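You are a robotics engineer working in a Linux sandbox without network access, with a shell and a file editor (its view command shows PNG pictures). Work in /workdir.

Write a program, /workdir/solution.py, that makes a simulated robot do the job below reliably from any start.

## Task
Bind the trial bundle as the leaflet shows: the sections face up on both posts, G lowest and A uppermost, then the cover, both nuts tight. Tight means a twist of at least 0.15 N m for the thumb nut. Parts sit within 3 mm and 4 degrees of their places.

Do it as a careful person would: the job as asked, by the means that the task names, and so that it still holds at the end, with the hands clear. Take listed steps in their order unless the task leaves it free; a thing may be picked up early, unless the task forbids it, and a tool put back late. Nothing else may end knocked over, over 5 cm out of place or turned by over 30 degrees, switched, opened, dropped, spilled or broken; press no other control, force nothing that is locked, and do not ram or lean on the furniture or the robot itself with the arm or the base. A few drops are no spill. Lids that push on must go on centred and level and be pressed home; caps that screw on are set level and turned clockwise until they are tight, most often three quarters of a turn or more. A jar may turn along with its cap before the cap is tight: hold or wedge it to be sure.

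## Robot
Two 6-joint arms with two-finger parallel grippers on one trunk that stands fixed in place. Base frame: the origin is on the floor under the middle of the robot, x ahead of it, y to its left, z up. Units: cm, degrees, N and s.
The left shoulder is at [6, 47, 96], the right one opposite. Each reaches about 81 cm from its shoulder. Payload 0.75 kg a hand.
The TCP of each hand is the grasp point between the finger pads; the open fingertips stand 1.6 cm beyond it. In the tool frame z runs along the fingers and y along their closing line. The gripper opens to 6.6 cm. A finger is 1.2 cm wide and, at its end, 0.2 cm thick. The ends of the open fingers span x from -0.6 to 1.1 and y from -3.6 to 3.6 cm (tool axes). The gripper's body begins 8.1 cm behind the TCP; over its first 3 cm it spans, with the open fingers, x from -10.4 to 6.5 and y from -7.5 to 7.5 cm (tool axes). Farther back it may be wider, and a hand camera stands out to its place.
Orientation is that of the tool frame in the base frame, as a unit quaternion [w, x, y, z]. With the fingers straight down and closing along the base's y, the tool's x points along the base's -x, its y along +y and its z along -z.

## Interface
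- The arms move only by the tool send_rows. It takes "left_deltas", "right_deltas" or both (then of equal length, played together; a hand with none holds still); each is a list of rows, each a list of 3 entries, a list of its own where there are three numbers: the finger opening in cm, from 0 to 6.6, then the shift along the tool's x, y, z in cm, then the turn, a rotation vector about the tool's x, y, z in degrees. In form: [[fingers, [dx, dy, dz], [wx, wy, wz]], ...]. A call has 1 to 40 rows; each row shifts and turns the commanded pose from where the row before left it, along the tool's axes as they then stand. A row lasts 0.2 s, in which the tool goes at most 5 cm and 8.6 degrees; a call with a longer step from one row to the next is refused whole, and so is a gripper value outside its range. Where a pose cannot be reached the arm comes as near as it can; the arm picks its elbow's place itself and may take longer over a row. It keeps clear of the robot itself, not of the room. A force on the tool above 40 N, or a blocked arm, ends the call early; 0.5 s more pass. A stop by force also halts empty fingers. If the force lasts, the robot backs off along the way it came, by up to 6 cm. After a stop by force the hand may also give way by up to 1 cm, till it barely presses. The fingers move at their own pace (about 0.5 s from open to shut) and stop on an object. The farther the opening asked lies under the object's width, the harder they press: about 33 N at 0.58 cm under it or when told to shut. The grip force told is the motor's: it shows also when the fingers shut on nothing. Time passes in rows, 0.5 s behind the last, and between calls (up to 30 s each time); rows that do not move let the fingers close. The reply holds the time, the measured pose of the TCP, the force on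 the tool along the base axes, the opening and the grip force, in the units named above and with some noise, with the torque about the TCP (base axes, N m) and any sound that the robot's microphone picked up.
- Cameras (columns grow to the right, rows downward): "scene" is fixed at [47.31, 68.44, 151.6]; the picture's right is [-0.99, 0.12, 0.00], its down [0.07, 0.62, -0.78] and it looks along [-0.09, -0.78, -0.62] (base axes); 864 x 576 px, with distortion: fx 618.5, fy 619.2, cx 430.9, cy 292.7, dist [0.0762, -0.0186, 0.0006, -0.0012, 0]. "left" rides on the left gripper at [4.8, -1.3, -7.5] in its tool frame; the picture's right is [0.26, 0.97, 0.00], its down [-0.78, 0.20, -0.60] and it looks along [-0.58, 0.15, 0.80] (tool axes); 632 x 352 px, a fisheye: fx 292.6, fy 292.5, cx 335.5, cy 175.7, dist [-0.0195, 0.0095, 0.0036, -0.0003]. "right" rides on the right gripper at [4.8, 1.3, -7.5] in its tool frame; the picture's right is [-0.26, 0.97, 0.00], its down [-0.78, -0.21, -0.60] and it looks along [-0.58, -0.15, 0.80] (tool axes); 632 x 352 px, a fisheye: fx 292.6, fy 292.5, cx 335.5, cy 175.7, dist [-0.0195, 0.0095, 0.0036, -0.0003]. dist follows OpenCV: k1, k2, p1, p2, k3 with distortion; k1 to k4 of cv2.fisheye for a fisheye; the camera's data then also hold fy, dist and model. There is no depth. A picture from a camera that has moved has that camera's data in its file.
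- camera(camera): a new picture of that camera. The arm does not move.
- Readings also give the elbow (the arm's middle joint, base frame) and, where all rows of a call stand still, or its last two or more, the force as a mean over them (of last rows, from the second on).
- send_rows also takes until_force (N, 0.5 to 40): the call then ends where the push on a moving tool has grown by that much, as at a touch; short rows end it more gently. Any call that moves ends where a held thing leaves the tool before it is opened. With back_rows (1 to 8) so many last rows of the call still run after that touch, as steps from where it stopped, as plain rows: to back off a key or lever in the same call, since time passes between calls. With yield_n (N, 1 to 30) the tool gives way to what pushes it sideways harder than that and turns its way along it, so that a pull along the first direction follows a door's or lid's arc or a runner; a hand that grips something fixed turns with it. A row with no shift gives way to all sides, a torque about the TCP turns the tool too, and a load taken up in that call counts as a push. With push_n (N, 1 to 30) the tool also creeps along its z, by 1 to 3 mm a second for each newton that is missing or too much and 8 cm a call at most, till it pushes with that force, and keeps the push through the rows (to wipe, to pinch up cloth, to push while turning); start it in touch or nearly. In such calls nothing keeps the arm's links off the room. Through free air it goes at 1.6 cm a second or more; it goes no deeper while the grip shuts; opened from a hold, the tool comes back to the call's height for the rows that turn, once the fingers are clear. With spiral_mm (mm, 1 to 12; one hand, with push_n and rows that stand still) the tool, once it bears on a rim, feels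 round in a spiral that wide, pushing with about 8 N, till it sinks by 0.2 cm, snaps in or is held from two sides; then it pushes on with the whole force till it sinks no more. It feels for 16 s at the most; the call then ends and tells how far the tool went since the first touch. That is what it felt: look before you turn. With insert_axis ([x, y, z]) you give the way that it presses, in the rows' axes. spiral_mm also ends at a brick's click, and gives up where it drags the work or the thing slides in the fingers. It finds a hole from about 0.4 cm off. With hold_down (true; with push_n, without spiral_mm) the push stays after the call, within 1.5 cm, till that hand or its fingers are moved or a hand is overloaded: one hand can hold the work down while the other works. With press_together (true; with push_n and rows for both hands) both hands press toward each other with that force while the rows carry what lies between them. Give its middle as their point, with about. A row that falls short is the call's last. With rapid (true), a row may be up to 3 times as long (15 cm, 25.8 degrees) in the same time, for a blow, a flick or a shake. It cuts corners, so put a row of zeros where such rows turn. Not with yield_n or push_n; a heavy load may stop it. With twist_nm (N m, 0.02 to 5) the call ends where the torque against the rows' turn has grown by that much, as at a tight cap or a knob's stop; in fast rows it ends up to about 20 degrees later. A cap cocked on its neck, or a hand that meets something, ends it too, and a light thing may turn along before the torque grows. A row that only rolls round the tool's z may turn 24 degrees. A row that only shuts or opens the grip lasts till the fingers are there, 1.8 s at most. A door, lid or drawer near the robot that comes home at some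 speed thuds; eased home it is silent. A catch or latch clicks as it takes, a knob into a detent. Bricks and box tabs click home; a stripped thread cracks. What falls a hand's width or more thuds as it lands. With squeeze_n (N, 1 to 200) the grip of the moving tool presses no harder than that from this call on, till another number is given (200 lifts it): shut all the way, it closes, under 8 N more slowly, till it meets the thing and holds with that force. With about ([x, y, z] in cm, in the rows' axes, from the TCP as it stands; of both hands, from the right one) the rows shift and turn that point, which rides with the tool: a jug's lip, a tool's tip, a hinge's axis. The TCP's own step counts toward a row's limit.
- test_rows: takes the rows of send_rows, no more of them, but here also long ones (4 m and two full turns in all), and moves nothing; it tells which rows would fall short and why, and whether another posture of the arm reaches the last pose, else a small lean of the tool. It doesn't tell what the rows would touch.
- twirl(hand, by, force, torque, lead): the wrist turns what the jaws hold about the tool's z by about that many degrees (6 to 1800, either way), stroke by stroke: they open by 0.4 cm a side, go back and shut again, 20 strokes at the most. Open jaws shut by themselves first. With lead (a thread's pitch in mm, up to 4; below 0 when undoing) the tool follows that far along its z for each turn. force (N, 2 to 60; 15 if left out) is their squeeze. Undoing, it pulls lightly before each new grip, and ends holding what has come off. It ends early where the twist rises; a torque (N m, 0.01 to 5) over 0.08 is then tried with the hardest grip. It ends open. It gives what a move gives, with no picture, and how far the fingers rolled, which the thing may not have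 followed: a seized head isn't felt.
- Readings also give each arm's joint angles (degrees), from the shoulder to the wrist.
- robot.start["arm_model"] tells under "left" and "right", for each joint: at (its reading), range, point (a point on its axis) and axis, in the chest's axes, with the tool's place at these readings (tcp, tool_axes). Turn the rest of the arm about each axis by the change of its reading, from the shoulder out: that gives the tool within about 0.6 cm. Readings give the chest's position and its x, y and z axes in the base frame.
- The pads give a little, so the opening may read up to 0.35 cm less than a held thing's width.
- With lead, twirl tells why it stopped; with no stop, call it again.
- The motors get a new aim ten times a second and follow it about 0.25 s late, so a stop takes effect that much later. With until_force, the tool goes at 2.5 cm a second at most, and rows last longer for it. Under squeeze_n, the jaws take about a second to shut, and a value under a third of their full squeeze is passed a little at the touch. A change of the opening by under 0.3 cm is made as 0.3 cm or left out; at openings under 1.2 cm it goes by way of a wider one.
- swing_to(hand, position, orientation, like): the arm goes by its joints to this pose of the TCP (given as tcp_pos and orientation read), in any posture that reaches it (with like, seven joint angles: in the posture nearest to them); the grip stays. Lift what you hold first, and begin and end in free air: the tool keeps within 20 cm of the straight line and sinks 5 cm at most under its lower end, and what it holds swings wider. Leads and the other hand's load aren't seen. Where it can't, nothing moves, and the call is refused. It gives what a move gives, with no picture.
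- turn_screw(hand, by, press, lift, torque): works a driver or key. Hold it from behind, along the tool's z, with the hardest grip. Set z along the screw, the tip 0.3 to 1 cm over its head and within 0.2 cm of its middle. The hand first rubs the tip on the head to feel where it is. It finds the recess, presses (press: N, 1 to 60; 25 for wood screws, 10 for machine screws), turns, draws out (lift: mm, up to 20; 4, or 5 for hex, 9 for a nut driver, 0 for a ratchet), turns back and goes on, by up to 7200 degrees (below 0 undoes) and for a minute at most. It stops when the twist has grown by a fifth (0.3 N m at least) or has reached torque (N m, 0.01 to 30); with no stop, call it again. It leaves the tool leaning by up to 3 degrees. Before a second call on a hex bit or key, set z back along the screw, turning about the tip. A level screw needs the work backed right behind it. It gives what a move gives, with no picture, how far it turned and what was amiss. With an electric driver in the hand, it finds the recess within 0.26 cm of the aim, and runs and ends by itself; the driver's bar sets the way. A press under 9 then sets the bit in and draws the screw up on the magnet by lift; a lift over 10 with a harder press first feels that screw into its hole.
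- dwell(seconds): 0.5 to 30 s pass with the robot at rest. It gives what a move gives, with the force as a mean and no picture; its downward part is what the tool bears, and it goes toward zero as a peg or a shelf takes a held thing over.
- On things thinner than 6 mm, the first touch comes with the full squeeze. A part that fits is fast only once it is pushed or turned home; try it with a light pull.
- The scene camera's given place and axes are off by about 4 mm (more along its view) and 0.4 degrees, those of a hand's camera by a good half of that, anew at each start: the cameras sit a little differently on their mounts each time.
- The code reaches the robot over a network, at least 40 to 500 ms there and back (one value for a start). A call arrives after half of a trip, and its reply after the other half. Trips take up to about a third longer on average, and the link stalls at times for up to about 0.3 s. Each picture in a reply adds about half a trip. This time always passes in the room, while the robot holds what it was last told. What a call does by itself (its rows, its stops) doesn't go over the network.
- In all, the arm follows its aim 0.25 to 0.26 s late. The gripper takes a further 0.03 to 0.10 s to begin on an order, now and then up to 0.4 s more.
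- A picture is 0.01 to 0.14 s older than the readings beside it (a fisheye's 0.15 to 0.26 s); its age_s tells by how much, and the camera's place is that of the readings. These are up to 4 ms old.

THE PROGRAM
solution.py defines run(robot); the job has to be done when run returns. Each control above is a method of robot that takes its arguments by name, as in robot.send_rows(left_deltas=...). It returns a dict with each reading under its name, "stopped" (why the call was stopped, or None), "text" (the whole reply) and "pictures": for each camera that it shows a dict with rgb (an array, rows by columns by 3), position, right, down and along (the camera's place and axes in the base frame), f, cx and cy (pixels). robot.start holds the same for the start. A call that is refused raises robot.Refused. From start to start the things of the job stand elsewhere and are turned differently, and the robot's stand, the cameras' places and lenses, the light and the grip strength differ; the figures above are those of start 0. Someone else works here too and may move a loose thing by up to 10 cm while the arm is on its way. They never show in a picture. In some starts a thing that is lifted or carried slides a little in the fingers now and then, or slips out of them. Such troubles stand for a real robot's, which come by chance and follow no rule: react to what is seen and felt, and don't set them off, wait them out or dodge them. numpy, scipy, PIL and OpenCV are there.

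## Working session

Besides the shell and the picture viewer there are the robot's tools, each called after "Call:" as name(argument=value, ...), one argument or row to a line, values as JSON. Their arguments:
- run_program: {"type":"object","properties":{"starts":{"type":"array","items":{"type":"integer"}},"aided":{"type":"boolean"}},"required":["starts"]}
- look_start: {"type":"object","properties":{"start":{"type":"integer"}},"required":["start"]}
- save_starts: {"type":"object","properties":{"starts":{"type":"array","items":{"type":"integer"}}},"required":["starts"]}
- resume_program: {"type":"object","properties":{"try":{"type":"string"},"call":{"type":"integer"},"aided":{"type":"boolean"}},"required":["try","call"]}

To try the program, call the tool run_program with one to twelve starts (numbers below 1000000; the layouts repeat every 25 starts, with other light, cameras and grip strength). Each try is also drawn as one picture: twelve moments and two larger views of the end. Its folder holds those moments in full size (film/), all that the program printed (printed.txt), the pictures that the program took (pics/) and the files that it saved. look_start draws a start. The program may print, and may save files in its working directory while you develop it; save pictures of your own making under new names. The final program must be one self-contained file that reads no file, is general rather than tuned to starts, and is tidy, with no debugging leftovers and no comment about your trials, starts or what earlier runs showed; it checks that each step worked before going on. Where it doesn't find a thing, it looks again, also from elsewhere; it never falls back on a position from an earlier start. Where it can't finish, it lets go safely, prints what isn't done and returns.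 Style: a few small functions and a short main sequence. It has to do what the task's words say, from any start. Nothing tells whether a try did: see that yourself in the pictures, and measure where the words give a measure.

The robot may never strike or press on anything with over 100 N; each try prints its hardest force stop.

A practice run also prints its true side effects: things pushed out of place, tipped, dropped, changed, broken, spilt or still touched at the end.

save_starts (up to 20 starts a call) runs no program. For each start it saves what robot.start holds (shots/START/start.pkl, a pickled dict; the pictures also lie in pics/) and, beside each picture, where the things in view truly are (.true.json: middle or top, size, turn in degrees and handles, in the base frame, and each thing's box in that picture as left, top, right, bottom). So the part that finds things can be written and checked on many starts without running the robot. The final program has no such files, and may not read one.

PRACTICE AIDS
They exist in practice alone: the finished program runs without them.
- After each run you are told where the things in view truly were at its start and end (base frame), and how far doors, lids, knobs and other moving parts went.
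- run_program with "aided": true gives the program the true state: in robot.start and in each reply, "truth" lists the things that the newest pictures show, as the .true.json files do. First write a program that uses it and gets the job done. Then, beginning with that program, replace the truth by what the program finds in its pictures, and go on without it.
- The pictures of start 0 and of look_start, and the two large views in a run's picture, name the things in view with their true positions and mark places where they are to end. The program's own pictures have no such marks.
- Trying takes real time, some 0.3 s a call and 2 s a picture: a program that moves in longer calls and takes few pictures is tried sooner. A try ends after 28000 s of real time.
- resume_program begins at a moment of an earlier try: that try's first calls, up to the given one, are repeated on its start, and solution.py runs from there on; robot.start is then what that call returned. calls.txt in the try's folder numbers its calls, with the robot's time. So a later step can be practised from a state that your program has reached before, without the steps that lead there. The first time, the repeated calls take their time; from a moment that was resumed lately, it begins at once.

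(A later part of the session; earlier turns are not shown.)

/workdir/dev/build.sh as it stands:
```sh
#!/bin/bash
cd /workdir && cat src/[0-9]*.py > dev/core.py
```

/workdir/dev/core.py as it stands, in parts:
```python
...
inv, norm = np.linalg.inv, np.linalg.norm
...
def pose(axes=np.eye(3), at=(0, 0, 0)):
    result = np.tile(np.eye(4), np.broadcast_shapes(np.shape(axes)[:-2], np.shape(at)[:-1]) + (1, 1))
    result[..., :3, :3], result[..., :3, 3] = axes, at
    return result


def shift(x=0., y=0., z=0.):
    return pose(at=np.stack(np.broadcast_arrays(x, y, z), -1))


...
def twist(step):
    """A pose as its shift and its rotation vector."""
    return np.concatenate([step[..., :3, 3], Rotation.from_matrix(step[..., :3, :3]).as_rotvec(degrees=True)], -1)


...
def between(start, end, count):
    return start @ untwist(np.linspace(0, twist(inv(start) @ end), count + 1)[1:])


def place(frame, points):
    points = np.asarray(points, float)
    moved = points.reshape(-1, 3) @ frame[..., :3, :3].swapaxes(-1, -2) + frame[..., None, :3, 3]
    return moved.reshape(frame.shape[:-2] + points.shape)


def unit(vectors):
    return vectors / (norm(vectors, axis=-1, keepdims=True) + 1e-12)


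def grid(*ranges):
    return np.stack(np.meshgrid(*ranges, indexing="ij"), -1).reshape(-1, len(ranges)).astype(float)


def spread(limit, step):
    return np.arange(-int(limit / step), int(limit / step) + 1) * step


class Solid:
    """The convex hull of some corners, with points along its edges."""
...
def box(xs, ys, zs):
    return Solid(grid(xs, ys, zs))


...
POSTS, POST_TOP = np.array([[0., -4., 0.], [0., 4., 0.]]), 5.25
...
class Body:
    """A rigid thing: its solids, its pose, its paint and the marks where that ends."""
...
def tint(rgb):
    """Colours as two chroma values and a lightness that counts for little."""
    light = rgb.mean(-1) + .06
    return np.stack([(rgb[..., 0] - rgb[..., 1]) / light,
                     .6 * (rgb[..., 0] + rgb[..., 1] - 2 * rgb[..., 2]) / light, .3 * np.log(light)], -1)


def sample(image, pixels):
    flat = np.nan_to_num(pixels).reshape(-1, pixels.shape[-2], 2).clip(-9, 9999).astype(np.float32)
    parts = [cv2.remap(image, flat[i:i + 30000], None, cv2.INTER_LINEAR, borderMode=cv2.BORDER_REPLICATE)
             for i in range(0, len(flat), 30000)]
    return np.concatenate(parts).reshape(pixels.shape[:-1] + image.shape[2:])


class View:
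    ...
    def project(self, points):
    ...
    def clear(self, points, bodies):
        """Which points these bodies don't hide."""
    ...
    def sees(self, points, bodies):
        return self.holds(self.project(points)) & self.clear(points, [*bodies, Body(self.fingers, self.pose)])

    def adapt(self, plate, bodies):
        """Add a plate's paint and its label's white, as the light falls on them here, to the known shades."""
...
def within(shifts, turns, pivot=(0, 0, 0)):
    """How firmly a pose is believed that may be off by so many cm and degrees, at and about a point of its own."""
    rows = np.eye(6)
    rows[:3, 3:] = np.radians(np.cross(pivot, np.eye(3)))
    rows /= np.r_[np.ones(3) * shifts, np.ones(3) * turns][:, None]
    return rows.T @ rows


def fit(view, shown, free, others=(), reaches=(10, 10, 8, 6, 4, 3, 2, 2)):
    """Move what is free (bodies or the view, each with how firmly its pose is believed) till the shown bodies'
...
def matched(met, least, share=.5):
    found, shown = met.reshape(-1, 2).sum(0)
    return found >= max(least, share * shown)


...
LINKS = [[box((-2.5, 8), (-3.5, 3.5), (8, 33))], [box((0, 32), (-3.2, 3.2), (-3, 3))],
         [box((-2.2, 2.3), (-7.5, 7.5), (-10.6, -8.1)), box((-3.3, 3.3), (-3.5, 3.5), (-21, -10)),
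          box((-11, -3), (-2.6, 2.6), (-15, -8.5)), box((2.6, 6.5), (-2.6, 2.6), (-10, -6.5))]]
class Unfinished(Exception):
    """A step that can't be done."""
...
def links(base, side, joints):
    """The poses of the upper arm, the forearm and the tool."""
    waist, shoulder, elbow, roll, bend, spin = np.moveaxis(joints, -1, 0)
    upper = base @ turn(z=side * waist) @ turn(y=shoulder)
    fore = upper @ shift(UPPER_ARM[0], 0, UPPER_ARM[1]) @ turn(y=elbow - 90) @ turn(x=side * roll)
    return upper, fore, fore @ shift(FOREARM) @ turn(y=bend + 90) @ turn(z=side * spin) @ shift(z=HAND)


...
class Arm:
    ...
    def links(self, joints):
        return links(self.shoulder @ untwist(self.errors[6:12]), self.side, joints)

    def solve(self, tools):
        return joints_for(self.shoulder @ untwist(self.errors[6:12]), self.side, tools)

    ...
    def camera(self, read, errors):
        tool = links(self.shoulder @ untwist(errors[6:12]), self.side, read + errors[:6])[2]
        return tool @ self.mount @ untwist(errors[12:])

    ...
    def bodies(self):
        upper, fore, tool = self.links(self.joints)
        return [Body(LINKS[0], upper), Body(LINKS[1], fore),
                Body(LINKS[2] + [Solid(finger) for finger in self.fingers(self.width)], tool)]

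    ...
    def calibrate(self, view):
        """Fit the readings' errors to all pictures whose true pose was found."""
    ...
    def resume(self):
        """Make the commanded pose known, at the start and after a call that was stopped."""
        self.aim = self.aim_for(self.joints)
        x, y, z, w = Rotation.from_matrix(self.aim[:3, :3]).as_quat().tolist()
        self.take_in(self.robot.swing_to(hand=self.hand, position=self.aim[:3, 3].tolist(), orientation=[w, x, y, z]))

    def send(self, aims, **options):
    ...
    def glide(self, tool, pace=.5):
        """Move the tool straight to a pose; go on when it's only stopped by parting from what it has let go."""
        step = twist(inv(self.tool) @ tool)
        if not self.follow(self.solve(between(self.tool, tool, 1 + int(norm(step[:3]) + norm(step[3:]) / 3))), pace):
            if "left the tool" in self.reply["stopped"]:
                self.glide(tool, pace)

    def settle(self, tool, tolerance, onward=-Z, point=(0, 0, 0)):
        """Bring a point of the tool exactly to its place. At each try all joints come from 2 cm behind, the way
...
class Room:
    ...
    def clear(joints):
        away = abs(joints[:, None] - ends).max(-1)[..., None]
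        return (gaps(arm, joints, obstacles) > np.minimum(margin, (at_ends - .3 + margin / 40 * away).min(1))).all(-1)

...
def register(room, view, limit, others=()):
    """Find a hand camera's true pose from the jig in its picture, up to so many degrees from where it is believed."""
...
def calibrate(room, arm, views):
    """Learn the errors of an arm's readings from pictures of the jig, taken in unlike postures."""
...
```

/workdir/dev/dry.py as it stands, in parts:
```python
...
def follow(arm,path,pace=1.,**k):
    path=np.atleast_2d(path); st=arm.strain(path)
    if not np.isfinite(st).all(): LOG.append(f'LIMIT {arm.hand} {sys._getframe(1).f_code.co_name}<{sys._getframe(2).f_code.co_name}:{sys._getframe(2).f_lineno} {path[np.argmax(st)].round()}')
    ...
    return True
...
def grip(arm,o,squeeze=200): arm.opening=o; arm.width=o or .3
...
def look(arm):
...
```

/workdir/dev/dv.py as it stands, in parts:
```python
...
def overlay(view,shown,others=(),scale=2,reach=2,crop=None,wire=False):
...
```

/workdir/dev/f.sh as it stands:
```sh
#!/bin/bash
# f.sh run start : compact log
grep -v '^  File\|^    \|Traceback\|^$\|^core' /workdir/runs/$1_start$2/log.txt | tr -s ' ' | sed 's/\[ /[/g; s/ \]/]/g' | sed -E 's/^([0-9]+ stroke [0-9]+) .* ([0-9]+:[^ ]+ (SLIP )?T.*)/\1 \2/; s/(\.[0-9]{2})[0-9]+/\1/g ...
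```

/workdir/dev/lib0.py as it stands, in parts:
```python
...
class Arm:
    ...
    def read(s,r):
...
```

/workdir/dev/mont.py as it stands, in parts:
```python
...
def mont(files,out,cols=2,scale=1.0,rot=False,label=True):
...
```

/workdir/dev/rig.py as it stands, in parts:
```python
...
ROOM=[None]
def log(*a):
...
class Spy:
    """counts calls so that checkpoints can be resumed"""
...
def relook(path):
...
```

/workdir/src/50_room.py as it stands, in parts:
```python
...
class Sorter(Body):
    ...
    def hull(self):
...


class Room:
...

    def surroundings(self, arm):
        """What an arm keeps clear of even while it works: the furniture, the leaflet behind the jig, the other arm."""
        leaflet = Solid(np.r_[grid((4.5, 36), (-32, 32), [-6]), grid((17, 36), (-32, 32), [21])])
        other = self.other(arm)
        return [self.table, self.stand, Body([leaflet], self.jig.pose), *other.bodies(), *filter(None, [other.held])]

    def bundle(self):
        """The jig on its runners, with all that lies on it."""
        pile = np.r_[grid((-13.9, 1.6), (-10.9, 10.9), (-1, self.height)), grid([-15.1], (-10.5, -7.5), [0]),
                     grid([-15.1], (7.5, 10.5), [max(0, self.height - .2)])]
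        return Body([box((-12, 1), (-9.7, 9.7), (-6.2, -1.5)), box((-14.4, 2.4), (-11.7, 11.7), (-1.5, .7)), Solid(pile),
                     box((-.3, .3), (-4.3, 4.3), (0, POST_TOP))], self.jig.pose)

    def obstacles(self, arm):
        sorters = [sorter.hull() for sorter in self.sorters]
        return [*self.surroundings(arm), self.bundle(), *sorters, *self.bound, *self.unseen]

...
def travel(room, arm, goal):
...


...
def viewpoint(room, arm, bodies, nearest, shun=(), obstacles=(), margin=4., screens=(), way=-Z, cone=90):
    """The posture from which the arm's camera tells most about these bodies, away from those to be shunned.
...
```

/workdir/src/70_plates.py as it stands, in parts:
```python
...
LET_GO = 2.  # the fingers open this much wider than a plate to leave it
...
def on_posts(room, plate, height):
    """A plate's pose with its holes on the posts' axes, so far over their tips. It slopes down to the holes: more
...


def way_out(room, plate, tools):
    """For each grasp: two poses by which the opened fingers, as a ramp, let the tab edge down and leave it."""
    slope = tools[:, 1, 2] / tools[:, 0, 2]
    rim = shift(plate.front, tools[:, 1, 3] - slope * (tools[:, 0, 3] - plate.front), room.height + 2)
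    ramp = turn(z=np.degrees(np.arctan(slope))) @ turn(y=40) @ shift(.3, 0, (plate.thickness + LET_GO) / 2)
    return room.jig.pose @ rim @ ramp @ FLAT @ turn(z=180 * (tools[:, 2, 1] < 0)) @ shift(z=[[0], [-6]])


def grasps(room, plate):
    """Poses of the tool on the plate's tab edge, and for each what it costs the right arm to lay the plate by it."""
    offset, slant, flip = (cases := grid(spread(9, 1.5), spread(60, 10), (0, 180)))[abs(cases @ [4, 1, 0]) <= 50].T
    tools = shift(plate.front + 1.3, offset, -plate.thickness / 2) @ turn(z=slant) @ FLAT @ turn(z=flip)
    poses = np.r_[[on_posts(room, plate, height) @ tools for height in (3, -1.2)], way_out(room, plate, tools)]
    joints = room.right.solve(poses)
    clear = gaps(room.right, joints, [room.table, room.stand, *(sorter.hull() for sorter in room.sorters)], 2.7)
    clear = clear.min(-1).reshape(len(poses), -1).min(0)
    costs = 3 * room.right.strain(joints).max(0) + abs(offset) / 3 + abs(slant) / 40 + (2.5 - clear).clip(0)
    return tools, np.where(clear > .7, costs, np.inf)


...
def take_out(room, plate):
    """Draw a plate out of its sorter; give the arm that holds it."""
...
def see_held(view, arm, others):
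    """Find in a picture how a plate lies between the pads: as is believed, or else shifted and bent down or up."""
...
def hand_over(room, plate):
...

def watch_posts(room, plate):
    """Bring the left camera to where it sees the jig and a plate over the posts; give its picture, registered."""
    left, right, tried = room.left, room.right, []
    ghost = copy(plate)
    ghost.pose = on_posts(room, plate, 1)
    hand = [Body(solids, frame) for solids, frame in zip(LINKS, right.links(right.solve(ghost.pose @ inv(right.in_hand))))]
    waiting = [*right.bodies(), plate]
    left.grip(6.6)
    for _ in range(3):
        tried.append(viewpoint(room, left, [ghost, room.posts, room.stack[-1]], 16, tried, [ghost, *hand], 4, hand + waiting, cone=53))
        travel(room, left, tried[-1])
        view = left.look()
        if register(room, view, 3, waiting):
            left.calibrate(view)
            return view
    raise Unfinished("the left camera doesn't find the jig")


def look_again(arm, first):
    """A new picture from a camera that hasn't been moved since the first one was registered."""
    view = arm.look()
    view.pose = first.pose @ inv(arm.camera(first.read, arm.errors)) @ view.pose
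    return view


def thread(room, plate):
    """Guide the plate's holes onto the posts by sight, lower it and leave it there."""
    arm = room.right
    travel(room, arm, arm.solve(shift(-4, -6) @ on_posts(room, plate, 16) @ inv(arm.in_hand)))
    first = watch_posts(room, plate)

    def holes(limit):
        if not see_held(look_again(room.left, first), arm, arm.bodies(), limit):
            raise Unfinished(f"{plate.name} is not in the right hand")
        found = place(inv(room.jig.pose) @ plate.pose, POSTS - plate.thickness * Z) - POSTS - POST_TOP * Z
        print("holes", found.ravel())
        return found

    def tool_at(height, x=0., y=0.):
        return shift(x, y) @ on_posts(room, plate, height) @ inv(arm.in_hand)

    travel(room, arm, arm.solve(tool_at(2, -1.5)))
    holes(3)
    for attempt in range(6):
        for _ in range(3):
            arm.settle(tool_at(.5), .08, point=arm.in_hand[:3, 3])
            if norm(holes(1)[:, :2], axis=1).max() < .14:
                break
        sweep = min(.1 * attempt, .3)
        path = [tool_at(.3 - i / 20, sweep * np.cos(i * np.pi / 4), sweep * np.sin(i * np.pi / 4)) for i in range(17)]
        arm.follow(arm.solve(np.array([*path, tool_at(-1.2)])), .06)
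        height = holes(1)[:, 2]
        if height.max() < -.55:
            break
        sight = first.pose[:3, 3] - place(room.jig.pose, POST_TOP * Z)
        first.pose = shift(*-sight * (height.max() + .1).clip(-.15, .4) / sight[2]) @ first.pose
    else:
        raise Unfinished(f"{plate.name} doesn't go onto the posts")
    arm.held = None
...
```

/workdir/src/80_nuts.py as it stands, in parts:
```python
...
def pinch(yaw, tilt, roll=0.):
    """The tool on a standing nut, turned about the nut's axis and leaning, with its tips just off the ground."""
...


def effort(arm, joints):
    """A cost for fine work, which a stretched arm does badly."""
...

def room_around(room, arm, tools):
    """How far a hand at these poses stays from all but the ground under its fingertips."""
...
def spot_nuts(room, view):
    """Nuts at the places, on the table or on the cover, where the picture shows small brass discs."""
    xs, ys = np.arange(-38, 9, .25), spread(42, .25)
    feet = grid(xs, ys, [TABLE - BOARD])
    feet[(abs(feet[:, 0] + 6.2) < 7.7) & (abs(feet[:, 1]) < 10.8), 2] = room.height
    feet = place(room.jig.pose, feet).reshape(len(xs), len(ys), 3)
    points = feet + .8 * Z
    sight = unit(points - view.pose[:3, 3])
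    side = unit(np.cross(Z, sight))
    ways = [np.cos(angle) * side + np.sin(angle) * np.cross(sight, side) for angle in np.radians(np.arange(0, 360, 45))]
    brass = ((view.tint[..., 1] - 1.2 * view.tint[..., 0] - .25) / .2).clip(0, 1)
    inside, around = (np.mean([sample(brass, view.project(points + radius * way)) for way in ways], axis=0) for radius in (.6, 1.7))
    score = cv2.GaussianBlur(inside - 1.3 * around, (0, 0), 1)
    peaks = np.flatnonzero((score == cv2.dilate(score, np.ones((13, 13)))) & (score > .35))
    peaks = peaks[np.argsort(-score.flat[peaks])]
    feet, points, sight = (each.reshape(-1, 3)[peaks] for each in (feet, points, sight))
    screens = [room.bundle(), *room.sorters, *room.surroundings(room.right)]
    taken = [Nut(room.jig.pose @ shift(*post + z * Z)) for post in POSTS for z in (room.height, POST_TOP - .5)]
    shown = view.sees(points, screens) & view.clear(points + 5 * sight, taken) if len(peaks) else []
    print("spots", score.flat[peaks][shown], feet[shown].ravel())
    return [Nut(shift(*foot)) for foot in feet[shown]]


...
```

```bash
cd /workdir && python - <<'EOF'
p='src/70_plates.py'; s=open(p).read()
a=s.index('def watch_posts(')
s=s[:a]+'''def look_again(arm, first):
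    """A new picture from a camera that hasn't been moved since the first one was registered."""
    view = arm.look()
    view.pose = first.pose @ inv(arm.camera(first.read, arm.errors)) @ view.pose
    return view


def watch_posts(room, plate):
    """Bring the plate over the posts and the left camera to where it sees both; give its picture of the jig."""
    left, right, tried = room.left, room.right, []
    ghost = copy(plate)
    ghost.pose = on_posts(room, plate, 1)
    hand = [Body(solids, frame) for solids, frame in zip(LINKS, right.links(right.solve(ghost.pose @ inv(right.in_hand))))]
    left.grip(6.6)
    for _ in range(4):
        travel(room, right, right.solve(shift(-4, -6) @ on_posts(room, plate, 16) @ inv(right.in_hand)))
        waiting = [*right.bodies(), plate]
        tried.append(viewpoint(room, left, [ghost, room.posts, room.stack[-1]], 16, tried, [ghost, *hand], 4, hand + waiting, cone=53))
        travel(room, left, tried[-1])
        view = left.look()
        if register(room, view, 3, waiting):
            left.calibrate(view)
            travel(room, right, right.solve(shift(-1.5) @ on_posts(room, plate, 2) @ inv(right.in_hand)))
            if see_held(look_again(left, view), right, right.bodies()):
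                return view
    raise Unfinished(f"{plate.name} is not seen over the posts")


def thread(room, plate, first):
    """Guide the plate's holes onto the posts by sight, and well down them."""
    arm = room.right

    def holes():
        if not any(see_held(look_again(room.left, first), arm, arm.bodies()) for _ in range(3)):
            raise Unfinished(f"{plate.name} is not in the right hand")
        found = place(inv(room.jig.pose) @ plate.pose, POSTS - plate.thickness * Z) - POSTS - POST_TOP * Z
        print("holes", found.ravel())
        return found

    def tool_at(height, x=0., y=0.):
        return shift(x, y) @ on_posts(room, plate, height) @ inv(arm.in_hand)

    for attempt in range(6):
        for _ in range(3):
            arm.settle(tool_at(.5), .08, point=arm.in_hand[:3, 3])
            if norm(holes()[:, :2], axis=1).max() < .14:
                break
        sweep = min(.1 * attempt, .3)
        path = [tool_at(.3 - i / 20, sweep * np.cos(i * np.pi / 4), sweep * np.sin(i * np.pi / 4)) for i in range(17)]
        arm.follow(arm.solve(np.array([*path, tool_at(-1.2)])), .06)
        height = holes()[:, 2].max()
        if height < -.55:
            arm.follow([arm.solve(shift(z=min(0, depth(room) - height)) @ arm.tool)], .06)
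            holes()
            return
        sight = first.pose[:3, 3] - place(room.jig.pose, POST_TOP * Z)
        first.pose = shift(*-sight * (height + .1).clip(-.15, .4) / sight[2]) @ first.pose
    raise Unfinished(f"{plate.name} doesn't go onto the posts")


def lies_flat(room, plate, first):
    view, screens = look_again(room.left, first), room.right.bodies()
    plate.pose = rest = room.jig.pose @ shift(z=room.height + plate.thickness)
    view.adapt(plate, screens)
    met = fit(view, [plate], {plate: within((.05, .05, .5), 2)}, screens)
    miss, plate.pose = twist(inv(rest) @ plate.pose), rest
    print("lies", met[0], miss)
    return matched(met, 50) and norm(miss[:2]) < .6 and miss[2] < .4


def press_down(room, spot):
    """Rub and push a plate that hangs on the posts down with the shut fingertips."""
    arm, away = room.right, room.right.joints
    tools = spot @ pinch(*grid(np.arange(0, 360, 15), spread(40, 10)).T)
    tool = tools[np.argmin(effort(arm, arm.solve(tools)) + tools[:, 2, 2] + 9 * (room_around(room, arm, tools) < 1))]
    over = shift(z=POST_TOP + 2 - room.height) @ tool
    travel(room, arm, arm.solve(over))
    arm.grip(0)
    arm.follow(arm.solve(between(arm.tool, shift(z=-.5) @ tool, 4)), .15, until_force=10)
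    arm.send([arm.aim] * 2, push_n=15, spiral_mm=4, insert_axis=(-arm.told[2, :3]).tolist())
    arm.aim = arm.told
    arm.glide(over)
    arm.resume()
    travel(room, arm, away)


def leave_flat(room, plate, first):
    """Let the threaded plate down, and see to it that it lies flat."""
    arm = room.right
    arm.held = None
    arm.grip(plate.thickness + LET_GO)
    for tool in way_out(room, plate, inv(arm.in_hand)[None])[:, 0]:
        arm.glide(tool, .4)
    spots = [(-.4, 0), (0, -1.5), (0, 1.5), (-1.5, 0)]
    while not lies_flat(room, plate, first):
        if not spots:
            raise Unfinished(f"{plate.name} doesn't lie flat on the posts")
        press_down(room, plate.pose @ shift(*spots.pop(0)))


def lay(room, plate):
    if take_out(room, plate) is room.left:
        hand_over(room, plate)
    first = watch_posts(room, plate)
    thread(room, plate, first)
    leave_flat(room, plate, first)
    room.stack.append(plate)
'''
s=s.replace('''def way_out(''','''def depth(room):
    """How far a plate's holes are taken down the posts before it is let go."""
    return max(-1.7, room.height + .3 - POST_TOP)


def way_out(''')
s=s.replace("for height in (3, -1.2)]","for height in (3, depth(room))]")
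open(p,'w').write(s)
p='src/50_room.py'; s=open(p).read()
s=s.replace('''                     box((-.3, .3), (-4.3, 4.3), (0, POST_TOP))], self.jig.pose)''','''                     *(box((-.3, .3), (y - .3, y + .3), (0, POST_TOP)) for y in POSTS[:, 1])], self.jig.pose)''')
s=s.replace('''    def surroundings(self, arm):
        """What an arm keeps clear of even while it works: the furniture, the leaflet behind the jig, the other arm."""
        leaflet = Solid(np.r_[grid((4.5, 36), (-32, 32), [-6]), grid((17, 36), (-32, 32), [21])])
        other = self.other(arm)
        return [self.table, self.stand, Body([leaflet], self.jig.pose), *other.bodies(), *filter(None, [other.held])]
''','''    def furniture(self):
        """The table, the robot's stand, and the leaflet somewhere behind the jig."""
        leaflet = Solid(np.r_[grid((4.5, 36), (-32, 32), [-6]), grid((17, 36), (-32, 32), [21])])
        return [self.table, self.stand, Body([leaflet], self.jig.pose)]
''')
s=s.replace('''        sorters = [sorter.hull() for sorter in self.sorters]
        return [*self.surroundings(arm), self.bundle(), *sorters, *self.bound, *self.unseen]''','''        other, sorters = self.other(arm), [sorter.hull() for sorter in self.sorters]
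        return [*self.furniture(), *other.bodies(), *filter(None, [other.held]), self.bundle(), *sorters, *self.bound, *self.unseen]''')
open(p,'w').write(s)
p='src/80_nuts.py'; s=open(p).read()
s=s.replace("*room.surroundings(room.right)]","*room.furniture()]")
open(p,'w').write(s)
EOF
grep -n surroundings src/*.py dev/*.py | grep -v core; dev/build.sh; cat dev/dry.py | head -60
cat > solution.py <<'EOF'
import sys; sys.path.insert(0,'/workdir/dev')
import os; os.environ['OMP_NUM_THREADS']=os.environ['OPENBLAS_NUM_THREADS']='1'
from rig import *
def run(robot):
    n,path=(333,'runs/029_start1/look333.pkl') if robot.start['clock']>700 else (308,'runs/029_start7/look308.pkl')
    room,arm,v,truth=relook(path)
    r=Spy(robot); r.n=n; room.robot=room.left.robot=room.right.robot=r; ROOM[0]=room
    plate=[p for p in room.plates if p not in room.stack][0]
    first=v
    spots = [(-.4, 0), (0, -1.5), (0, 1.5), (-1.5, 0)]
    while not lies_flat(room, plate, first) and spots:
        press_down(room, plate.pose @ shift(*spots.pop(0)))
    print(open('log.txt').read()[-900:])
EOF
grep "^308 " runs/029_start7/calls.txt
```

```text
dev/n1.py:15:        obs=[room.stand,room.surroundings(arm)[2],*[x.hull() for x in room.sorters],*extra]
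dev/n3.py:22:            obs=[room.stand,room.surroundings(arm)[2],*[x.hull() for x in room.sorters],jig]
"""kinematic dry run with ideal perception: finds planning failures"""
import os; os.environ['OMP_NUM_THREADS']=os.environ['OPENBLAS_NUM_THREADS']='1'
from t3 import *
import traceback
LOG=[]
def follow(arm,path,pace=1.,**k):
    path=np.atleast_2d(path); st=arm.strain(path)
    if not np.isfinite(st).all(): LOG.append(f'LIMIT {arm.hand} {sys._getframe(1).f_code.co_name}<{sys._getframe(2).f_code.co_name}:{sys._getframe(2).f_lineno} {path[np.argmax(st)].round()}')
    full=np.vstack([arm.joints,path]); STAT[0]+=abs(np.diff(full,axis=0)).max(1).sum()
    if sys._getframe(1).f_code.co_name=='glide' and abs(np.diff(full,axis=0)).max()>12: LOG.append(f'JUMP {arm.hand} {sys._getframe(2).f_code.co_name}:{sys._getframe(2).f_lineno}')
    arm.told=arm.links(path[-1])[2]
    if arm.held: arm.held.pose=arm.tool@arm.in_hand
    return True
STAT=[0]
def grip(arm,o,squeeze=200): arm.opening=o; arm.width=o or .3
def clasp(arm,plate): arm.width=plate.thickness; arm.opening=0; arm.held,arm.in_hand=plate,inv(arm.tool)@plate.pose; return True
def look(arm):
    v=arm.view(arm.robot.start); v.pose=arm.tool@arm.mount; v.read=arm.joints; v.scatter=np.eye(6); return v
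core.Arm.follow=follow; core.Arm.settle=lambda a,t,*r,**k:follow(a,[a.solve(t)]); core.Arm.grip=grip; core.Arm.look=look; core.Arm.resume=lambda a:None; core.Arm.calibrate=lambda a,v:a.sightings.append(0)
core.clasp=clasp; core.register=lambda *a:True; core.see_held=lambda *a:True
core.fit=lambda view,shown,*a,**k:np.full((len(shown),2),99)
core.fit_sorter=lambda v,s,l:np.full((len(s.plates),2),99)
core.print=lambda *a,**k:None
_route=core.route
def route(arm,goal,obs,margin):
    if margin<3: LOG.append(f"margin {margin} "+"<".join(f.name for f in traceback.extract_stack()[::-1][2:6]))
    return _route(arm,goal,obs,margin)
core.route=route
_w=core.watch_posts
def w(room,p):
    v=_w(room,p); e=place(inv(room.jig.pose),v.pose[:3,3])-5.25*Z
    if p.name[-1] in "GCr": LOG.append(f"{e.round()} {norm(e):.0f}")
    return v
core.watch_posts=w
def dry(s,what):
    room=setup(s); true=room.sorters; frames={x:x.pose for x in true}; jig=room.jig.pose; room.sorters=[]; room.unseen=Room(room.robot).unseen; nuts,room.nuts=room.nuts,[]
    for a in(room.left,room.right): a.take_in(room.robot.start)
    def fj(r): r.put_jig(jig); return True
    core.find_jig=fj
    def spot(v,c,pl):
        x=min(true,key=lambda x:norm(x.pose[:3,3]-c)); return Sorter(x.pose,x.plates)
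    core.spot_sorter=spot
    LOG.clear(); STAT[0]=0; t=time.time(); at='survey'
    try:
        core.survey(room)
        for p in room.plates: at=p.name; core.lay(room,p)
    except Unfinished as e: LOG.append(f'!! {at}: {e} '+'<'.join(f.name for f in traceback.extract_tb(e.__traceback__)[::-1][:4]))
    print(s,f'{time.time()-t:.0f}s travel {STAT[0]:.0f}',*LOG,sep=' | ',flush=True)
if __name__=='__main__':
    for s in eval(sys.argv[1]): dry(s,0)
308 573.3 s camera
```

Call:
resume_program(
  try="runs/029_start1",
  call=333,
  aided=true,
)

```text
start 1: the program ran to its end; ended at 840 s after 35 calls; force stops 0; side effects: none; picture: runs/033_start1/film.png
truly, at the start (base frame, cm): costs section middle [40.8, 3.5, 83.5], turned -153.0 degrees; exhibits section middle [44.3, -49.8, 83.5], turned -18.0 degrees; letters section middle [35.9, 13.3, 83.5], turned -153.0 degrees; reports section middle [40.9, -60.2, 83.5], turned -18.0 degrees; statements section middle [43.3, -1.4, 83.5], turned -153.0 degrees; orders section middle [42.6, -55.0, 83.5], turned -18.0 degrees; pleadings section middle [38.4, 8.4, 83.5], turned -153.0 degrees; front cover middle [39.2, -65.5, 83.1], turned -18.0 degrees; thumb nut middle [38.7, -16.4, 74.6], turned -33.0 degrees; thumb nut middle [37.8, -30.5, 74.6], turned -178.0 degrees; back board middle [48.5, -25.0, 82.7], turned -90.0 degrees; paper sorter middle [39.6, 5.9, 76.5], turned -63.0 degrees; leaflet middle [75.5, -13.5, 87.3], turned -91.0 degrees
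truly, at the end (base frame, cm): costs section middle [47.9, -25.2, 80.5], turned -90.0 degrees; exhibits section middle [47.9, -25.1, 81.0], turned -90.0 degrees; letters section middle [47.9, -25.2, 81.6], turned -90.0 degrees; reports section middle [47.8, -25.2, 82.2], turned -90.0 degrees; statements section middle [47.9, -25.2, 82.8], turned -90.0 degrees; orders section middle [47.9, -25.2, 83.4], turned -90.0 degrees; pleadings section middle [48.4, -26.0, 84.8], turned -82.0 degrees; front cover middle [39.2, -65.5, 83.1], turned -18.0 degrees; thumb nut middle [38.7, -16.4, 74.6], turned -33.0 degrees; thumb nut middle [37.8, -30.5, 74.6], turned -178.0 degrees; back board middle [48.6, -25.1, 82.7], turned -90.0 degrees; paper sorter middle [39.6, 5.9, 76.5], turned -63.0 degrees; paper sorter middle [41.7, -57.6, 76.5], turned -108.0 degrees; leaflet middle [75.5, -13.5, 87.3], turned -91.0 degrees
  STOP 338 send_rows stopped in row 7 (right hand): the force on the tool changed by as muc
  STOP 346 send_rows stopped in row 6 (right hand): the force on the tool changed by as muc
  STOP 354 send_rows stopped in row 7 (right hand): the force on the tool changed by as muc
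  STOP 362 send_rows stopped in row 6 (right hand): the force on the tool changed by as muc
] [ 0.02  0.01  0.88 -1.    0.76  1.34] true [ 0.3   0.02 -1.81] yaw 6 tilt 8
  STOP 362 send_rows stopped in row 6 (right hand): the force on the tool changed by as much as was asked; the commanded pose now lies on the row's line, as far along as the tool got [('costs sec', [47.9, -25.2, 80.5], 0), ('exhibits ', [47.9, -25.1, 81.0], 0), ('letters s', [48.0, -25.2, 81.6], 0), ('reports s', [47.8, -25.2, 82.2], 0), ('statement', [47.9, -25.1, 82.8], 0), ('orders se', [47.9, -25.1, 83.4], 0), ('pleadings', [48.3, -25.8, 84.9], 7), ('front cov', [39.2, -65.5, 83.1], 90), ('thumb nut', [38.7, -16.4, 74.6], 0), ('thumb nut', [37.8, -30.5, 74.6], 0), ('back boar', [48.6, -25.1, 82.7], 0), ('leaflet', [75.5, -13.5, 87.3], 0), ('paper sor', [39.6, 5.9, 76.5], 0), ('paper sor', [41.7, -57.6, 76.5], 0)]
368 lies [ 19 270] [ 0.01  0.02  0.84 -1.4   0.54  0.61] true [ 0.37  0.06 -1.81] yaw 8 tilt 8
```

Call:
resume_program(
  try="runs/029_start7",
  call=308,
  aided=true,
)

```text
start 7: the program ran to its end; ended at 599 s after 11 calls; force stops 0; side effects: none; picture: runs/034_start7/film.png
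truly, at the start (base frame, cm): costs section middle [47.7, 2.5, 83.5], turned 167.0 degrees; exhibits section middle [41.5, -47.7, 83.5], turned -15.0 degrees; letters section middle [50.2, 13.2, 83.5], turned 167.0 degrees; reports section middle [38.7, -58.3, 83.5], turned -15.0 degrees; statements section middle [46.5, -2.9, 83.5], turned 167.0 degrees; orders section middle [40.1, -53.0, 83.5], turned -15.0 degrees; pleadings section middle [48.9, 7.8, 83.5], turned 167.0 degrees; front cover middle [37.3, -63.7, 83.1], turned -15.0 degrees; thumb nut middle [34.0, -39.5, 74.6], turned 163.0 degrees; thumb nut middle [40.5, -40.2, 74.6], turned 117.0 degrees; back board middle [43.5, -25.0, 82.7], turned -90.0 degrees; paper sorter middle [48.3, 5.1, 76.5], turned -103.0 degrees; leaflet middle [65.7, -30.5, 87.3], turned -84.0 degrees
truly, at the end (base frame, cm): costs section middle [42.8, -25.0, 80.5], turned -90.0 degrees; exhibits section middle [42.8, -25.1, 81.0], turned -90.0 degrees; letters section middle [42.9, -25.1, 81.6], turned -90.0 degrees; reports section middle [42.9, -25.1, 82.2], turned -90.0 degrees; statements section middle [42.9, -25.0, 82.8], turned -89.0 degrees; orders section middle [40.1, -53.0, 83.5], turned -15.0 degrees; pleadings section middle [48.9, 7.8, 83.5], turned 167.0 degrees; front cover middle [37.3, -63.7, 83.1], turned -15.0 degrees; thumb nut middle [34.0, -39.5, 74.6], turned 163.0 degrees; thumb nut middle [40.5, -40.2, 74.6], turned 117.0 degrees; back board middle [43.6, -25.1, 82.7], turned -90.0 degrees; paper sorter middle [39.4, -55.7, 76.5], turned -105.0 degrees; paper sorter middle [48.3, 5.1, 76.5], turned -103.0 degrees; leaflet middle [65.7, -30.5, 87.3], turned -84.0 degrees
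  STOP 313 send_rows stopped in row 8 (right hand): the force on the tool changed by as muc
  STOP 314 send_rows stopped in row 2 (right hand): it sank and bears again, or is held fro
], 0), ('leaflet', [65.7, -30.5, 87.3], 0), ('paper sor', [48.3, 5.1, 76.5], 0), ('paper sor', [39.4, -55.7, 76.5], 0)]
  STOP 314 send_rows stopped in row 2 (right hand): it sank and bears again, or is held from two sides; the commanded pose is now the measured one [('costs sec', [42.8, -25.0, 80.5], 0), ('exhibits ', [42.8, -25.1, 81.0], 0), ('letters s', [42.9, -25.1, 81.6], 0), ('reports s', [42.9, -25.1, 82.2], 0), ('statement', [42.9, -25.0, 82.8], 0), ('orders se', [40.1, -53.0, 83.5], 90), ('pleadings', [48.9, 7.8, 83.5], 90), ('front cov', [37.3, -63.7, 83.1], 90), ('thumb nut', [34.0, -39.5, 74.6], 0), ('thumb nut', [40.5, -40.2, 74.6], 0), ('back boar', [43.6, -25.1, 82.7], 0), ('leaflet', [65.7, -30.5, 87.3], 0), ('paper sor', [48.3, 5.1, 76.5], 0), ('paper sor', [39.4, -55.7, 76.5], 0)]
319 lies [247 263] [0.07 0.03 0.08 0.19 0.4  0.39] true [-0.    0.22 -2.95] yaw 1 tilt 0
```

```bash
cd /workdir; dev/f.sh 029 12 130 | sed -n '/== r at/,$p' | grep -v "^[0-9]* stroke" | head -50; ls runs/029_start12/look* | tail -14 | tr '\n' ' '; cat dev/lk.py; cat dev/n9.py
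```

```text
== r at call 433 cpu 52
438 spots [0.51] [19.83 -3.94 74.]
438 nut 6 [31 54] [20.37 -4.01 74.] [0. -0. 1.] 
438 pinch right [180.26 -10.23 -0.15] 1.49 0.44 [68.04 39.72 90.78 11.83 53.86 -119.64]
442 spots [] []
446 spots [0.43] [19.83 -3.94 74.]
446 nut 6 [30 54] [20.27 -4.04 74.] [0. -0. 1.] 
446 pinch right [180.17 -10.85 0.44] 1.47 0.53 [67.82 40.01 90.14 12.11 55.04 -119.76]
450 spots [] []
454 spots [0.44] [19.83 -4.19 74.]
454 nut 8 [33 54] [20.38 -4.02 73.99] [0. -0. 1.] 
454 pinch right [179.88 -10.16 0.02] 1.50 0.41 [67.88 39.68 90.66 11.72 54.11 -119.31]
458 spots [] []
462 spots [0.4] [19.83 -3.94 74.]
462 nut 1 [29 54] [19.89 -4.25 74.01] [-0. 0. 1.] 
465 spots [] []
468 spots [0.39] [27.43 -26.4 74.]
468 nut 0 [44 54] [27.41 -26.4 74.] [-0. 0. 1.] 
468 pinch right [0.54 -10.4 0.05] 1.26 1.30 [50.64 16.31 138.69 -23.86 19.87 72.18]
472 spots [0.95] [27.68 -26.65 74.]
472 nut 2 [51 54] [27.66 -26.53 73.91] [0. 0. 1.] T[26.7, -26.8][74.0, 75.3] y46 t0
475 grip 2.18 [-0.07 -0.03 0.13 0.3 -0.02 -0.07]
480 nut 25 [32 41] [46.44 -18.01 85.87] [0.01 0.01 1.] T[45.5, -18.2][85.9, 87.3] y76 t1
480 post 1 [55 79 18 19 0 0] [0.11 -0.13 0.11]
489 nut 0 [37 41] [45.57 -18.95 84.71] [0.02 0.01 1.] T[44.6, -19.1][84.8, 86.1] y77 t0
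489 seat [0.06 0. -0.84] T[44.6, -19.1][84.8, 86.1] y77 t0
495 nut 0 [51 52] [45.38 -18.91 84.74] [-0. 0. 1.] T[44.6, -19.1][84.8, 86.1] y77 t0
== n0 at call 602 cpu 72
606 spots [0.54] [18.83 -4.69 74.]
606 nut 0 [22 30] [18.91 -4.83 73.99] [-0. 0. 1.] 
606 pinch right [179.89 -22.47 0.08] 0.69 2.90 [64.62 41.58 89.49 23.23 61.15 -128.81]
610 spots [] []
614 spots [0.44] [19.58 -4.69 74.]
614 nut 6 [31 54] [20.24 -4.75 73.99] [0. -0. 1.] 
614 pinch right [180.01 -11.03 -0.07] 1.47 0.45 [67.68 38.72 92.61 12.8 53.56 -120.44]
618 spots [] []
622 spots [0.35] [19.58 -4.69 74.]
622 nut 0 [30 54] [19.71 -4.65 74.] [0. 0. 1.] 
622 pinch right [179.93 -15.02 -0.34] 1.16 1.17 [66.67 39.61 91.57 16.95 55.8 -123.77]
626 spots [] []
630 spots [0.41] [19.58 -4.44 74.]
630 nut 6 [30 54] [19.99 -4.46 74.] [0. -0. 1.] 
630 pinch right [180.16 -13.28 0.19] 1.35 0.70 [67.26 39.78 90.91 14.83 55.67 -121.99]
634 spots [] []
638 spots [0.39] [19.58 -4.44 74.]
638 nut 0 [33 54] [19.74 -4.52 74.] [0. -0. 1.] 
638 pinch right [180.16 -15. -0.29] 1.18 1.11 [66.76 39.85 91.14 16.86 56.02 -123.8]
642 spots [] []
646 spots [0.38] [19.58 -4.44 74.]
646 nut 0 [34 54] [19.69 -4.55 73.99] [0. -0. 1.] 
runs/029_start12/look614.pkl runs/029_start12/look618.pkl runs/029_start12/look622.pkl runs/029_start12/look626.pkl runs/029_start12/look630.pkl runs/029_start12/look634.pkl runs/029_start12/look638.pkl runs/029_start12/look642.pkl runs/029_start12/look646.pkl runs/029_start12/look650.pkl runs/029_start12/look654.pkl runs/029_start12/look658.pkl runs/029_start12/look662.pkl runs/029_start12/look666.pkl """python lk.py out cols scale run n n n... : raw looks with the model overlaid"""
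from rig import *
def show(run,n,scale):
    room,arm,v,truth=relook(f'runs/{run}/look{int(n):03d}.pkl')
    im=overlay(v,[room.stack[-1],room.posts,*filter(None,[arm.held])],[room.jig],scale=scale)
    cv2.putText(im,f'{run} {n}',(5,18),0,0.55,(0,255,255),1); return im
if __name__=='__main__':
    mont([show(sys.argv[4],n,float(sys.argv[3])) for n in sys.argv[5:]],'/workdir/view/'+sys.argv[1],int(sys.argv[2]))
from t3 import *
out=[]
core.print=lambda *a:out.append(f"{a[1][0]} {a[4]:.1f} c{a[3]:.1f} {a[2].round().astype(int)} J{a[5][1:3].round()}".replace('  ',' '))
for s in range(25):
    room=setup(s)
    for so in room.sorters: so.plates=[]
    room.stack+=room.plates
    for nut in room.nuts:
        out.clear(); post=room.jig.pose@shift(0,4,POST_TOP)
        c=core.plan_pinch(room,room.right,nut,post)[0]
        if c>2.5:
            core.plan_pinch(room,room.left,nut,post); print(s,room.jig.pose[:2,3],nut.pose[:2,3],*out,sep=' | ')
```

```bash
cd /workdir && cat > dev/lk2.py <<'EOF'
"""python lk2.py out half scale run:n[:x,y] ... : crops round the true nuts / a point"""
from rig import *
def show(spec,h,scale):
    run,n,*pt=spec.split(':'); room,arm,v,truth=relook(f'runs/{run}/look{int(n):03d}.pkl')
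    p=np.array([*map(float,pt[0].split(',')),74.7])
    im=overlay(v,[],scale=scale,crop=(p,int(h*scale)),gamma=.7)
    cv2.putText(im,f'{run[9:]} {n}',(5,18),0,0.55,(0,255,255),1); return im
mont([show(s,int(sys.argv[2]),float(sys.argv[3])) for s in sys.argv[4:]],'/workdir/view/'+sys.argv[1],3)
EOF
cd dev; python lk2.py a.png 75 3 029_start12:{438,442,606,610,614,618}:19.2,-4.2; python n9.py
```

```text
3 | [ 54.7 -15. ] | [45.  -0.3] | r 7.4 c0.6 [297 -17 16] J[66. 40.] | l 3.1 c1.6 [281 -16  0] J[58. 54.]
9 | [ 59.7 -20. ] | [57.7 -2.6] | r 21.7 c-0.3 [ 29 -32 -19] J[69. 38.] | l 62.9 c-1.6 [307 -36 16] J[69. 39.]
11 | [ 59.7 -20. ] | [43.7 -7.2] | r 3.4 c0.9 [ 31 -51  0] J[ 42. 109.] | l 8.0 c0.6 [97 21 -9] J[64. 45.]
12 | [ 44.7 -15. ] | [18.3 -4.2] | r 5.3 c0.2 [180 -22  0] J[42. 89.] | l 7.9 c0.2 [180 -22  0] J[56. 60.]
18 | [ 54.7 -15. ] | [45.1  0.8] | r 7.7 c0.5 [303 -14 15] J[65. 41.] | l 4.1 c1.1 [291 -9  0] J[61. 48.]
20 | [ 44.7 -15. ] | [ 23.7 -11.1] | r 6.0 c0.1 [182  5  0] J[ 30. 110.] | l 9.8 c0.1 [242 -8  4] J[61. 48.]
```

View /workdir/view/a.png

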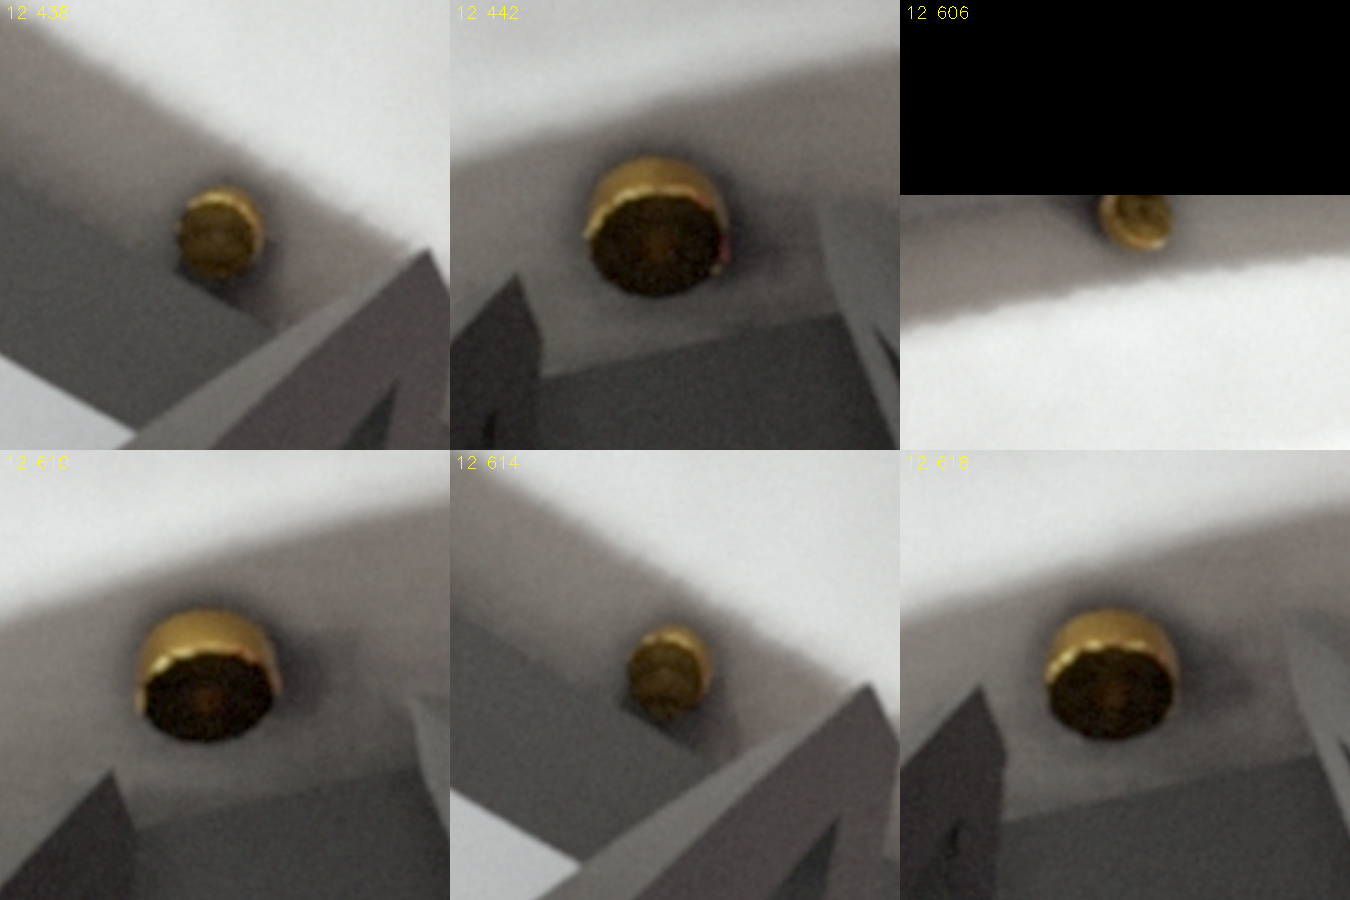

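```bash
cd /workdir && cat > dev/t15.py <<'EOF'
"""offline: spot scores of true nuts and false peaks for brass measures"""
from rig import *
import re
def looks():
    for run in sorted(glob.glob('/workdir/runs/02[689]_start*')):
        if not os.path.exists(run+'/log.txt'): continue
        for n in dict.fromkeys(re.findall(r'^(\d+) spots',open(run+'/log.txt').read(),re.M)):
            if os.path.exists(f'{run}/look{int(n):03d}.pkl'): yield f'{run[9:]}/look{int(n):03d}.pkl'
def peaks(room,view,brass):
    xs, ys = np.arange(-38, 9, .25), spread(42, .25)
    feet = grid(xs, ys, [TABLE - BOARD])
    feet[(abs(feet[:, 0] + 6.2) < 7.7) & (abs(feet[:, 1]) < 10.8), 2] = room.height
    feet = place(room.jig.pose, feet).reshape(len(xs), len(ys), 3)
    points = feet + .8 * Z
    sight = unit(points - view.pose[:3, 3]); side = unit(np.cross(Z, sight))
    ways = [np.cos(angle) * side + np.sin(angle) * np.cross(sight, side) for angle in np.radians(np.arange(0, 360, 45))]
    px=[[view.project(points + radius * way) for way in ways] for radius in (.6,1.7)]
    for b in brass:
        inside, around = (np.mean([sample(b,p) for p in ps], axis=0) for ps in px)
        score = cv2.GaussianBlur(inside - 1.3 * around, (0, 0), 1)
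        pk = np.flatnonzero((score == cv2.dilate(score, np.ones((13, 13)))) & (score > .15))
        f,p,s = (e.reshape(-1, 3)[pk] for e in (feet, points, sight))
        taken = [Nut(room.jig.pose @ shift(*post + z * Z)) for post in POSTS for z in (room.height, POST_TOP - .5)]
        shown = view.sees(p, [room.bundle(), *room.sorters, *room.furniture()]) & view.clear(p + 5 * s, taken) if len(pk) else []
        yield score.flat[pk][shown], f[shown]
def m0(v): return ((v.tint[..., 1] - 1.2 * v.tint[..., 0] - .25) / .2).clip(0, 1)
def mk(off,a,lo,w):
    def m(v):
        r,g,b=np.moveaxis(cv2.GaussianBlur(v.rgb,(0,0),1),-1,0)
        return (((.6*(r+g-2*b)-a*(r-g))/((r+g+b)/3+off)-lo)/w).clip(0,1)
    return m
M=[m0,mk(.01,1.2,.25,.2),mk(.01,.6,.5,.2),mk(.01,.3,.65,.2),mk(.0,0,.75,.25),mk(.02,.6,.45,.2)]
if __name__=='__main__':
    T=[[] for m in M]; F=[[] for m in M]
    for path in looks():
        room,arm,v,truth=relook(path); tn=np.array([t['centre'] for t in truth if t['name'].startswith('thumb') and t['centre'][2]<85.3]).reshape(-1,3)
        res=list(peaks(room,v,[m(v) for m in M]))
        for t in tn:
            if not v.sees(t[None]+.3*Z,[room.bundle(),*room.sorters,room.stand])[0]: continue
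            if t[2]>80 and abs(t[0]-room.jig.pose[0,3])<2: continue
            for i,(s,f) in enumerate(res):
                near=norm(f[:,:2]-t[:2],axis=1)<2.2; T[i].append((round(s[near].max(initial=0),2),path[5:-4].replace('_start','/').replace('look','')))
        for i,(s,f) in enumerate(res):
            far=norm(f[:,None,:2]-tn[:,:2],axis=-1).min(1,initial=9)>2.2
            F[i].append((round(s[far].max(initial=0),2),path[5:-4].replace('_start','/').replace('look','')))
    for i in range(len(M)):
        t=sorted(T[i]); f=sorted(F[i])[::-1]
        print(i,len(t),'true q',np.quantile([x[0] for x in t],[.03,.06,.1,.2,.5]),'n<.35',sum(x[0]<.35 for x in t),'false>.35',sum(x[0]>.35 for x in f),[f'{a:.2f} {b}' for a,b in t[:4]],[f'{a:.2f} {b}' for a,b in f[:3]])
EOF
cd dev; time python t15.py
```

```text
0 149 true q [0.26 0.31 0.32 0.4  0.81] n<.35 22 false>.35 1 ['0.00 029/12/465', '0.23 028/17/595', '0.24 029/12/446', '0.25 029/12/438'] ['0.38 028/17/800', '0.22 028/18/581', '0.20 029/3/480']
1 149 true q [0.29 0.36 0.43 0.51 0.91] n<.35 6 false>.35 1 ['0.00 029/12/465', '0.25 028/17/595', '0.29 029/12/438', '0.29 029/12/446'] ['0.40 028/17/800', '0.22 028/18/581', '0.20 029/3/480']
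2 149 true q [0.2  0.26 0.41 0.54 0.88] n<.35 12 false>.35 0 ['0.00 028/17/595', '0.00 029/12/465', '0.18 029/20/535', '0.19 029/20/519'] ['0.31 029/0/618', '0.22 028/18/581', '0.20 029/3/747']
3 149 true q [0.07 0.22 0.27 0.52 0.81] n<.35 17 false>.35 0 ['0.00 028/17/595', '0.00 029/12/465', '0.00 029/20/523', '0.00 029/20/527'] ['0.32 029/3/642', '0.32 028/17/589', '0.30 029/0/669']
4 149 true q [0.   0.2  0.34 0.45 0.83] n<.35 15 false>.35 1 ['0.00 028/17/595', '0.00 029/12/465', '0.00 029/20/515', '0.00 029/20/523'] ['0.37 029/3/642', '0.29 029/0/669', '0.29 029/0/618']
5 149 true q [0.26 0.33 0.49 0.59 0.9 ] n<.35 12 false>.35 0 ['0.00 029/12/465', '0.19 028/17/595', '0.22 029/20/519', '0.22 029/20/527'] ['0.24 028/18/581', '0.22 029/3/747', '0.22 029/3/732']
real	0m42.140s
user	1m5.265s
sys	0m2.079s
```

```bash
cd /workdir/dev && cat > t16.py <<'EOF'
from t15 import *
ims=[]
for spec in sys.argv[1:]:
    run,s,n=spec.split('/'); room,arm,v,truth=relook(f'runs/{run}_start{s}/look{n}.pkl')
    tn=np.array([t['centre'] for t in truth if t['name'].startswith('thumb') and t['centre'][2]<80]); t=tn[tn[:,0].argmin()]
    c=v.project(t[None])[0].astype(int); h=36; col=[]
    for im in [(255*(v.lens['rgb'][:,:,::-1]/255)**.7).astype(np.uint8)]+[np.dstack([(255*M[i](v)).astype(np.uint8)]*3) for i in (0,1,5)]:
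        im=cv2.copyMakeBorder(im,200,200,200,200,0); col.append(cv2.resize(im[c[1]+200-h:c[1]+200+h,c[0]+200-h:c[0]+200+h],None,fx=2.3,fy=2.3))
    ims.append(np.vstack(col)); print(spec,t,[(s.round(2),f.round(1)) for s,f in peaks(room,v,[M[1](v)])])
cv2.imwrite('/workdir/view/a.png',np.hstack(ims))
EOF
python t16.py 029/12/438 029/12/442 029/12/446 029/12/465 029/12/610 028/17/595 029/20/519 029/20/535 | tr -d '\n' | sed 's/array//g; s/ \+/ /g; s/029\//\n/g; s/028\//\n/g' | cut -c1-160
```

```text
12/438 [18.3 -4.2 74.6] [(([0.88, 0.29], dtype=float32), ([[ 19.1, -4.2, 74. ], [ 27.4, -26.4, 74. ]]))]
12/442 [18.3 -4.2 74.6] [(([0.51], dtype=float32), ([[19.6, -3.7, 74. ]]))]
12/446 [18.3 -4.2 74.6] [(([0.82, 0.29], dtype=float32), ([[ 19.1, -3.9, 74. ], [ 27.4, -26.2, 74. ]]))]
12/465 [18.3 -4.2 74.6] [(([], dtype=float32), ([], shape=(0, 3), dtype=float64))]
12/610 [18.3 -4.2 74.6] [(([0.43], dtype=float32), ([[19.8, -3.7, 74. ]]))]
17/595 [26.9 -0.3 74.6] [(([0.25], dtype=float32), ([[27. , 0.3, 74. ]]))]
20/519 [22.3 -6.2 74.6] [(([0.36], dtype=float32), ([[22.2, -6.8, 74. ]]))]
20/535 [22.3 -6.2 74.6] [(([0.41], dtype=float32), ([[22.2, -6.8, 74. ]]))]
```

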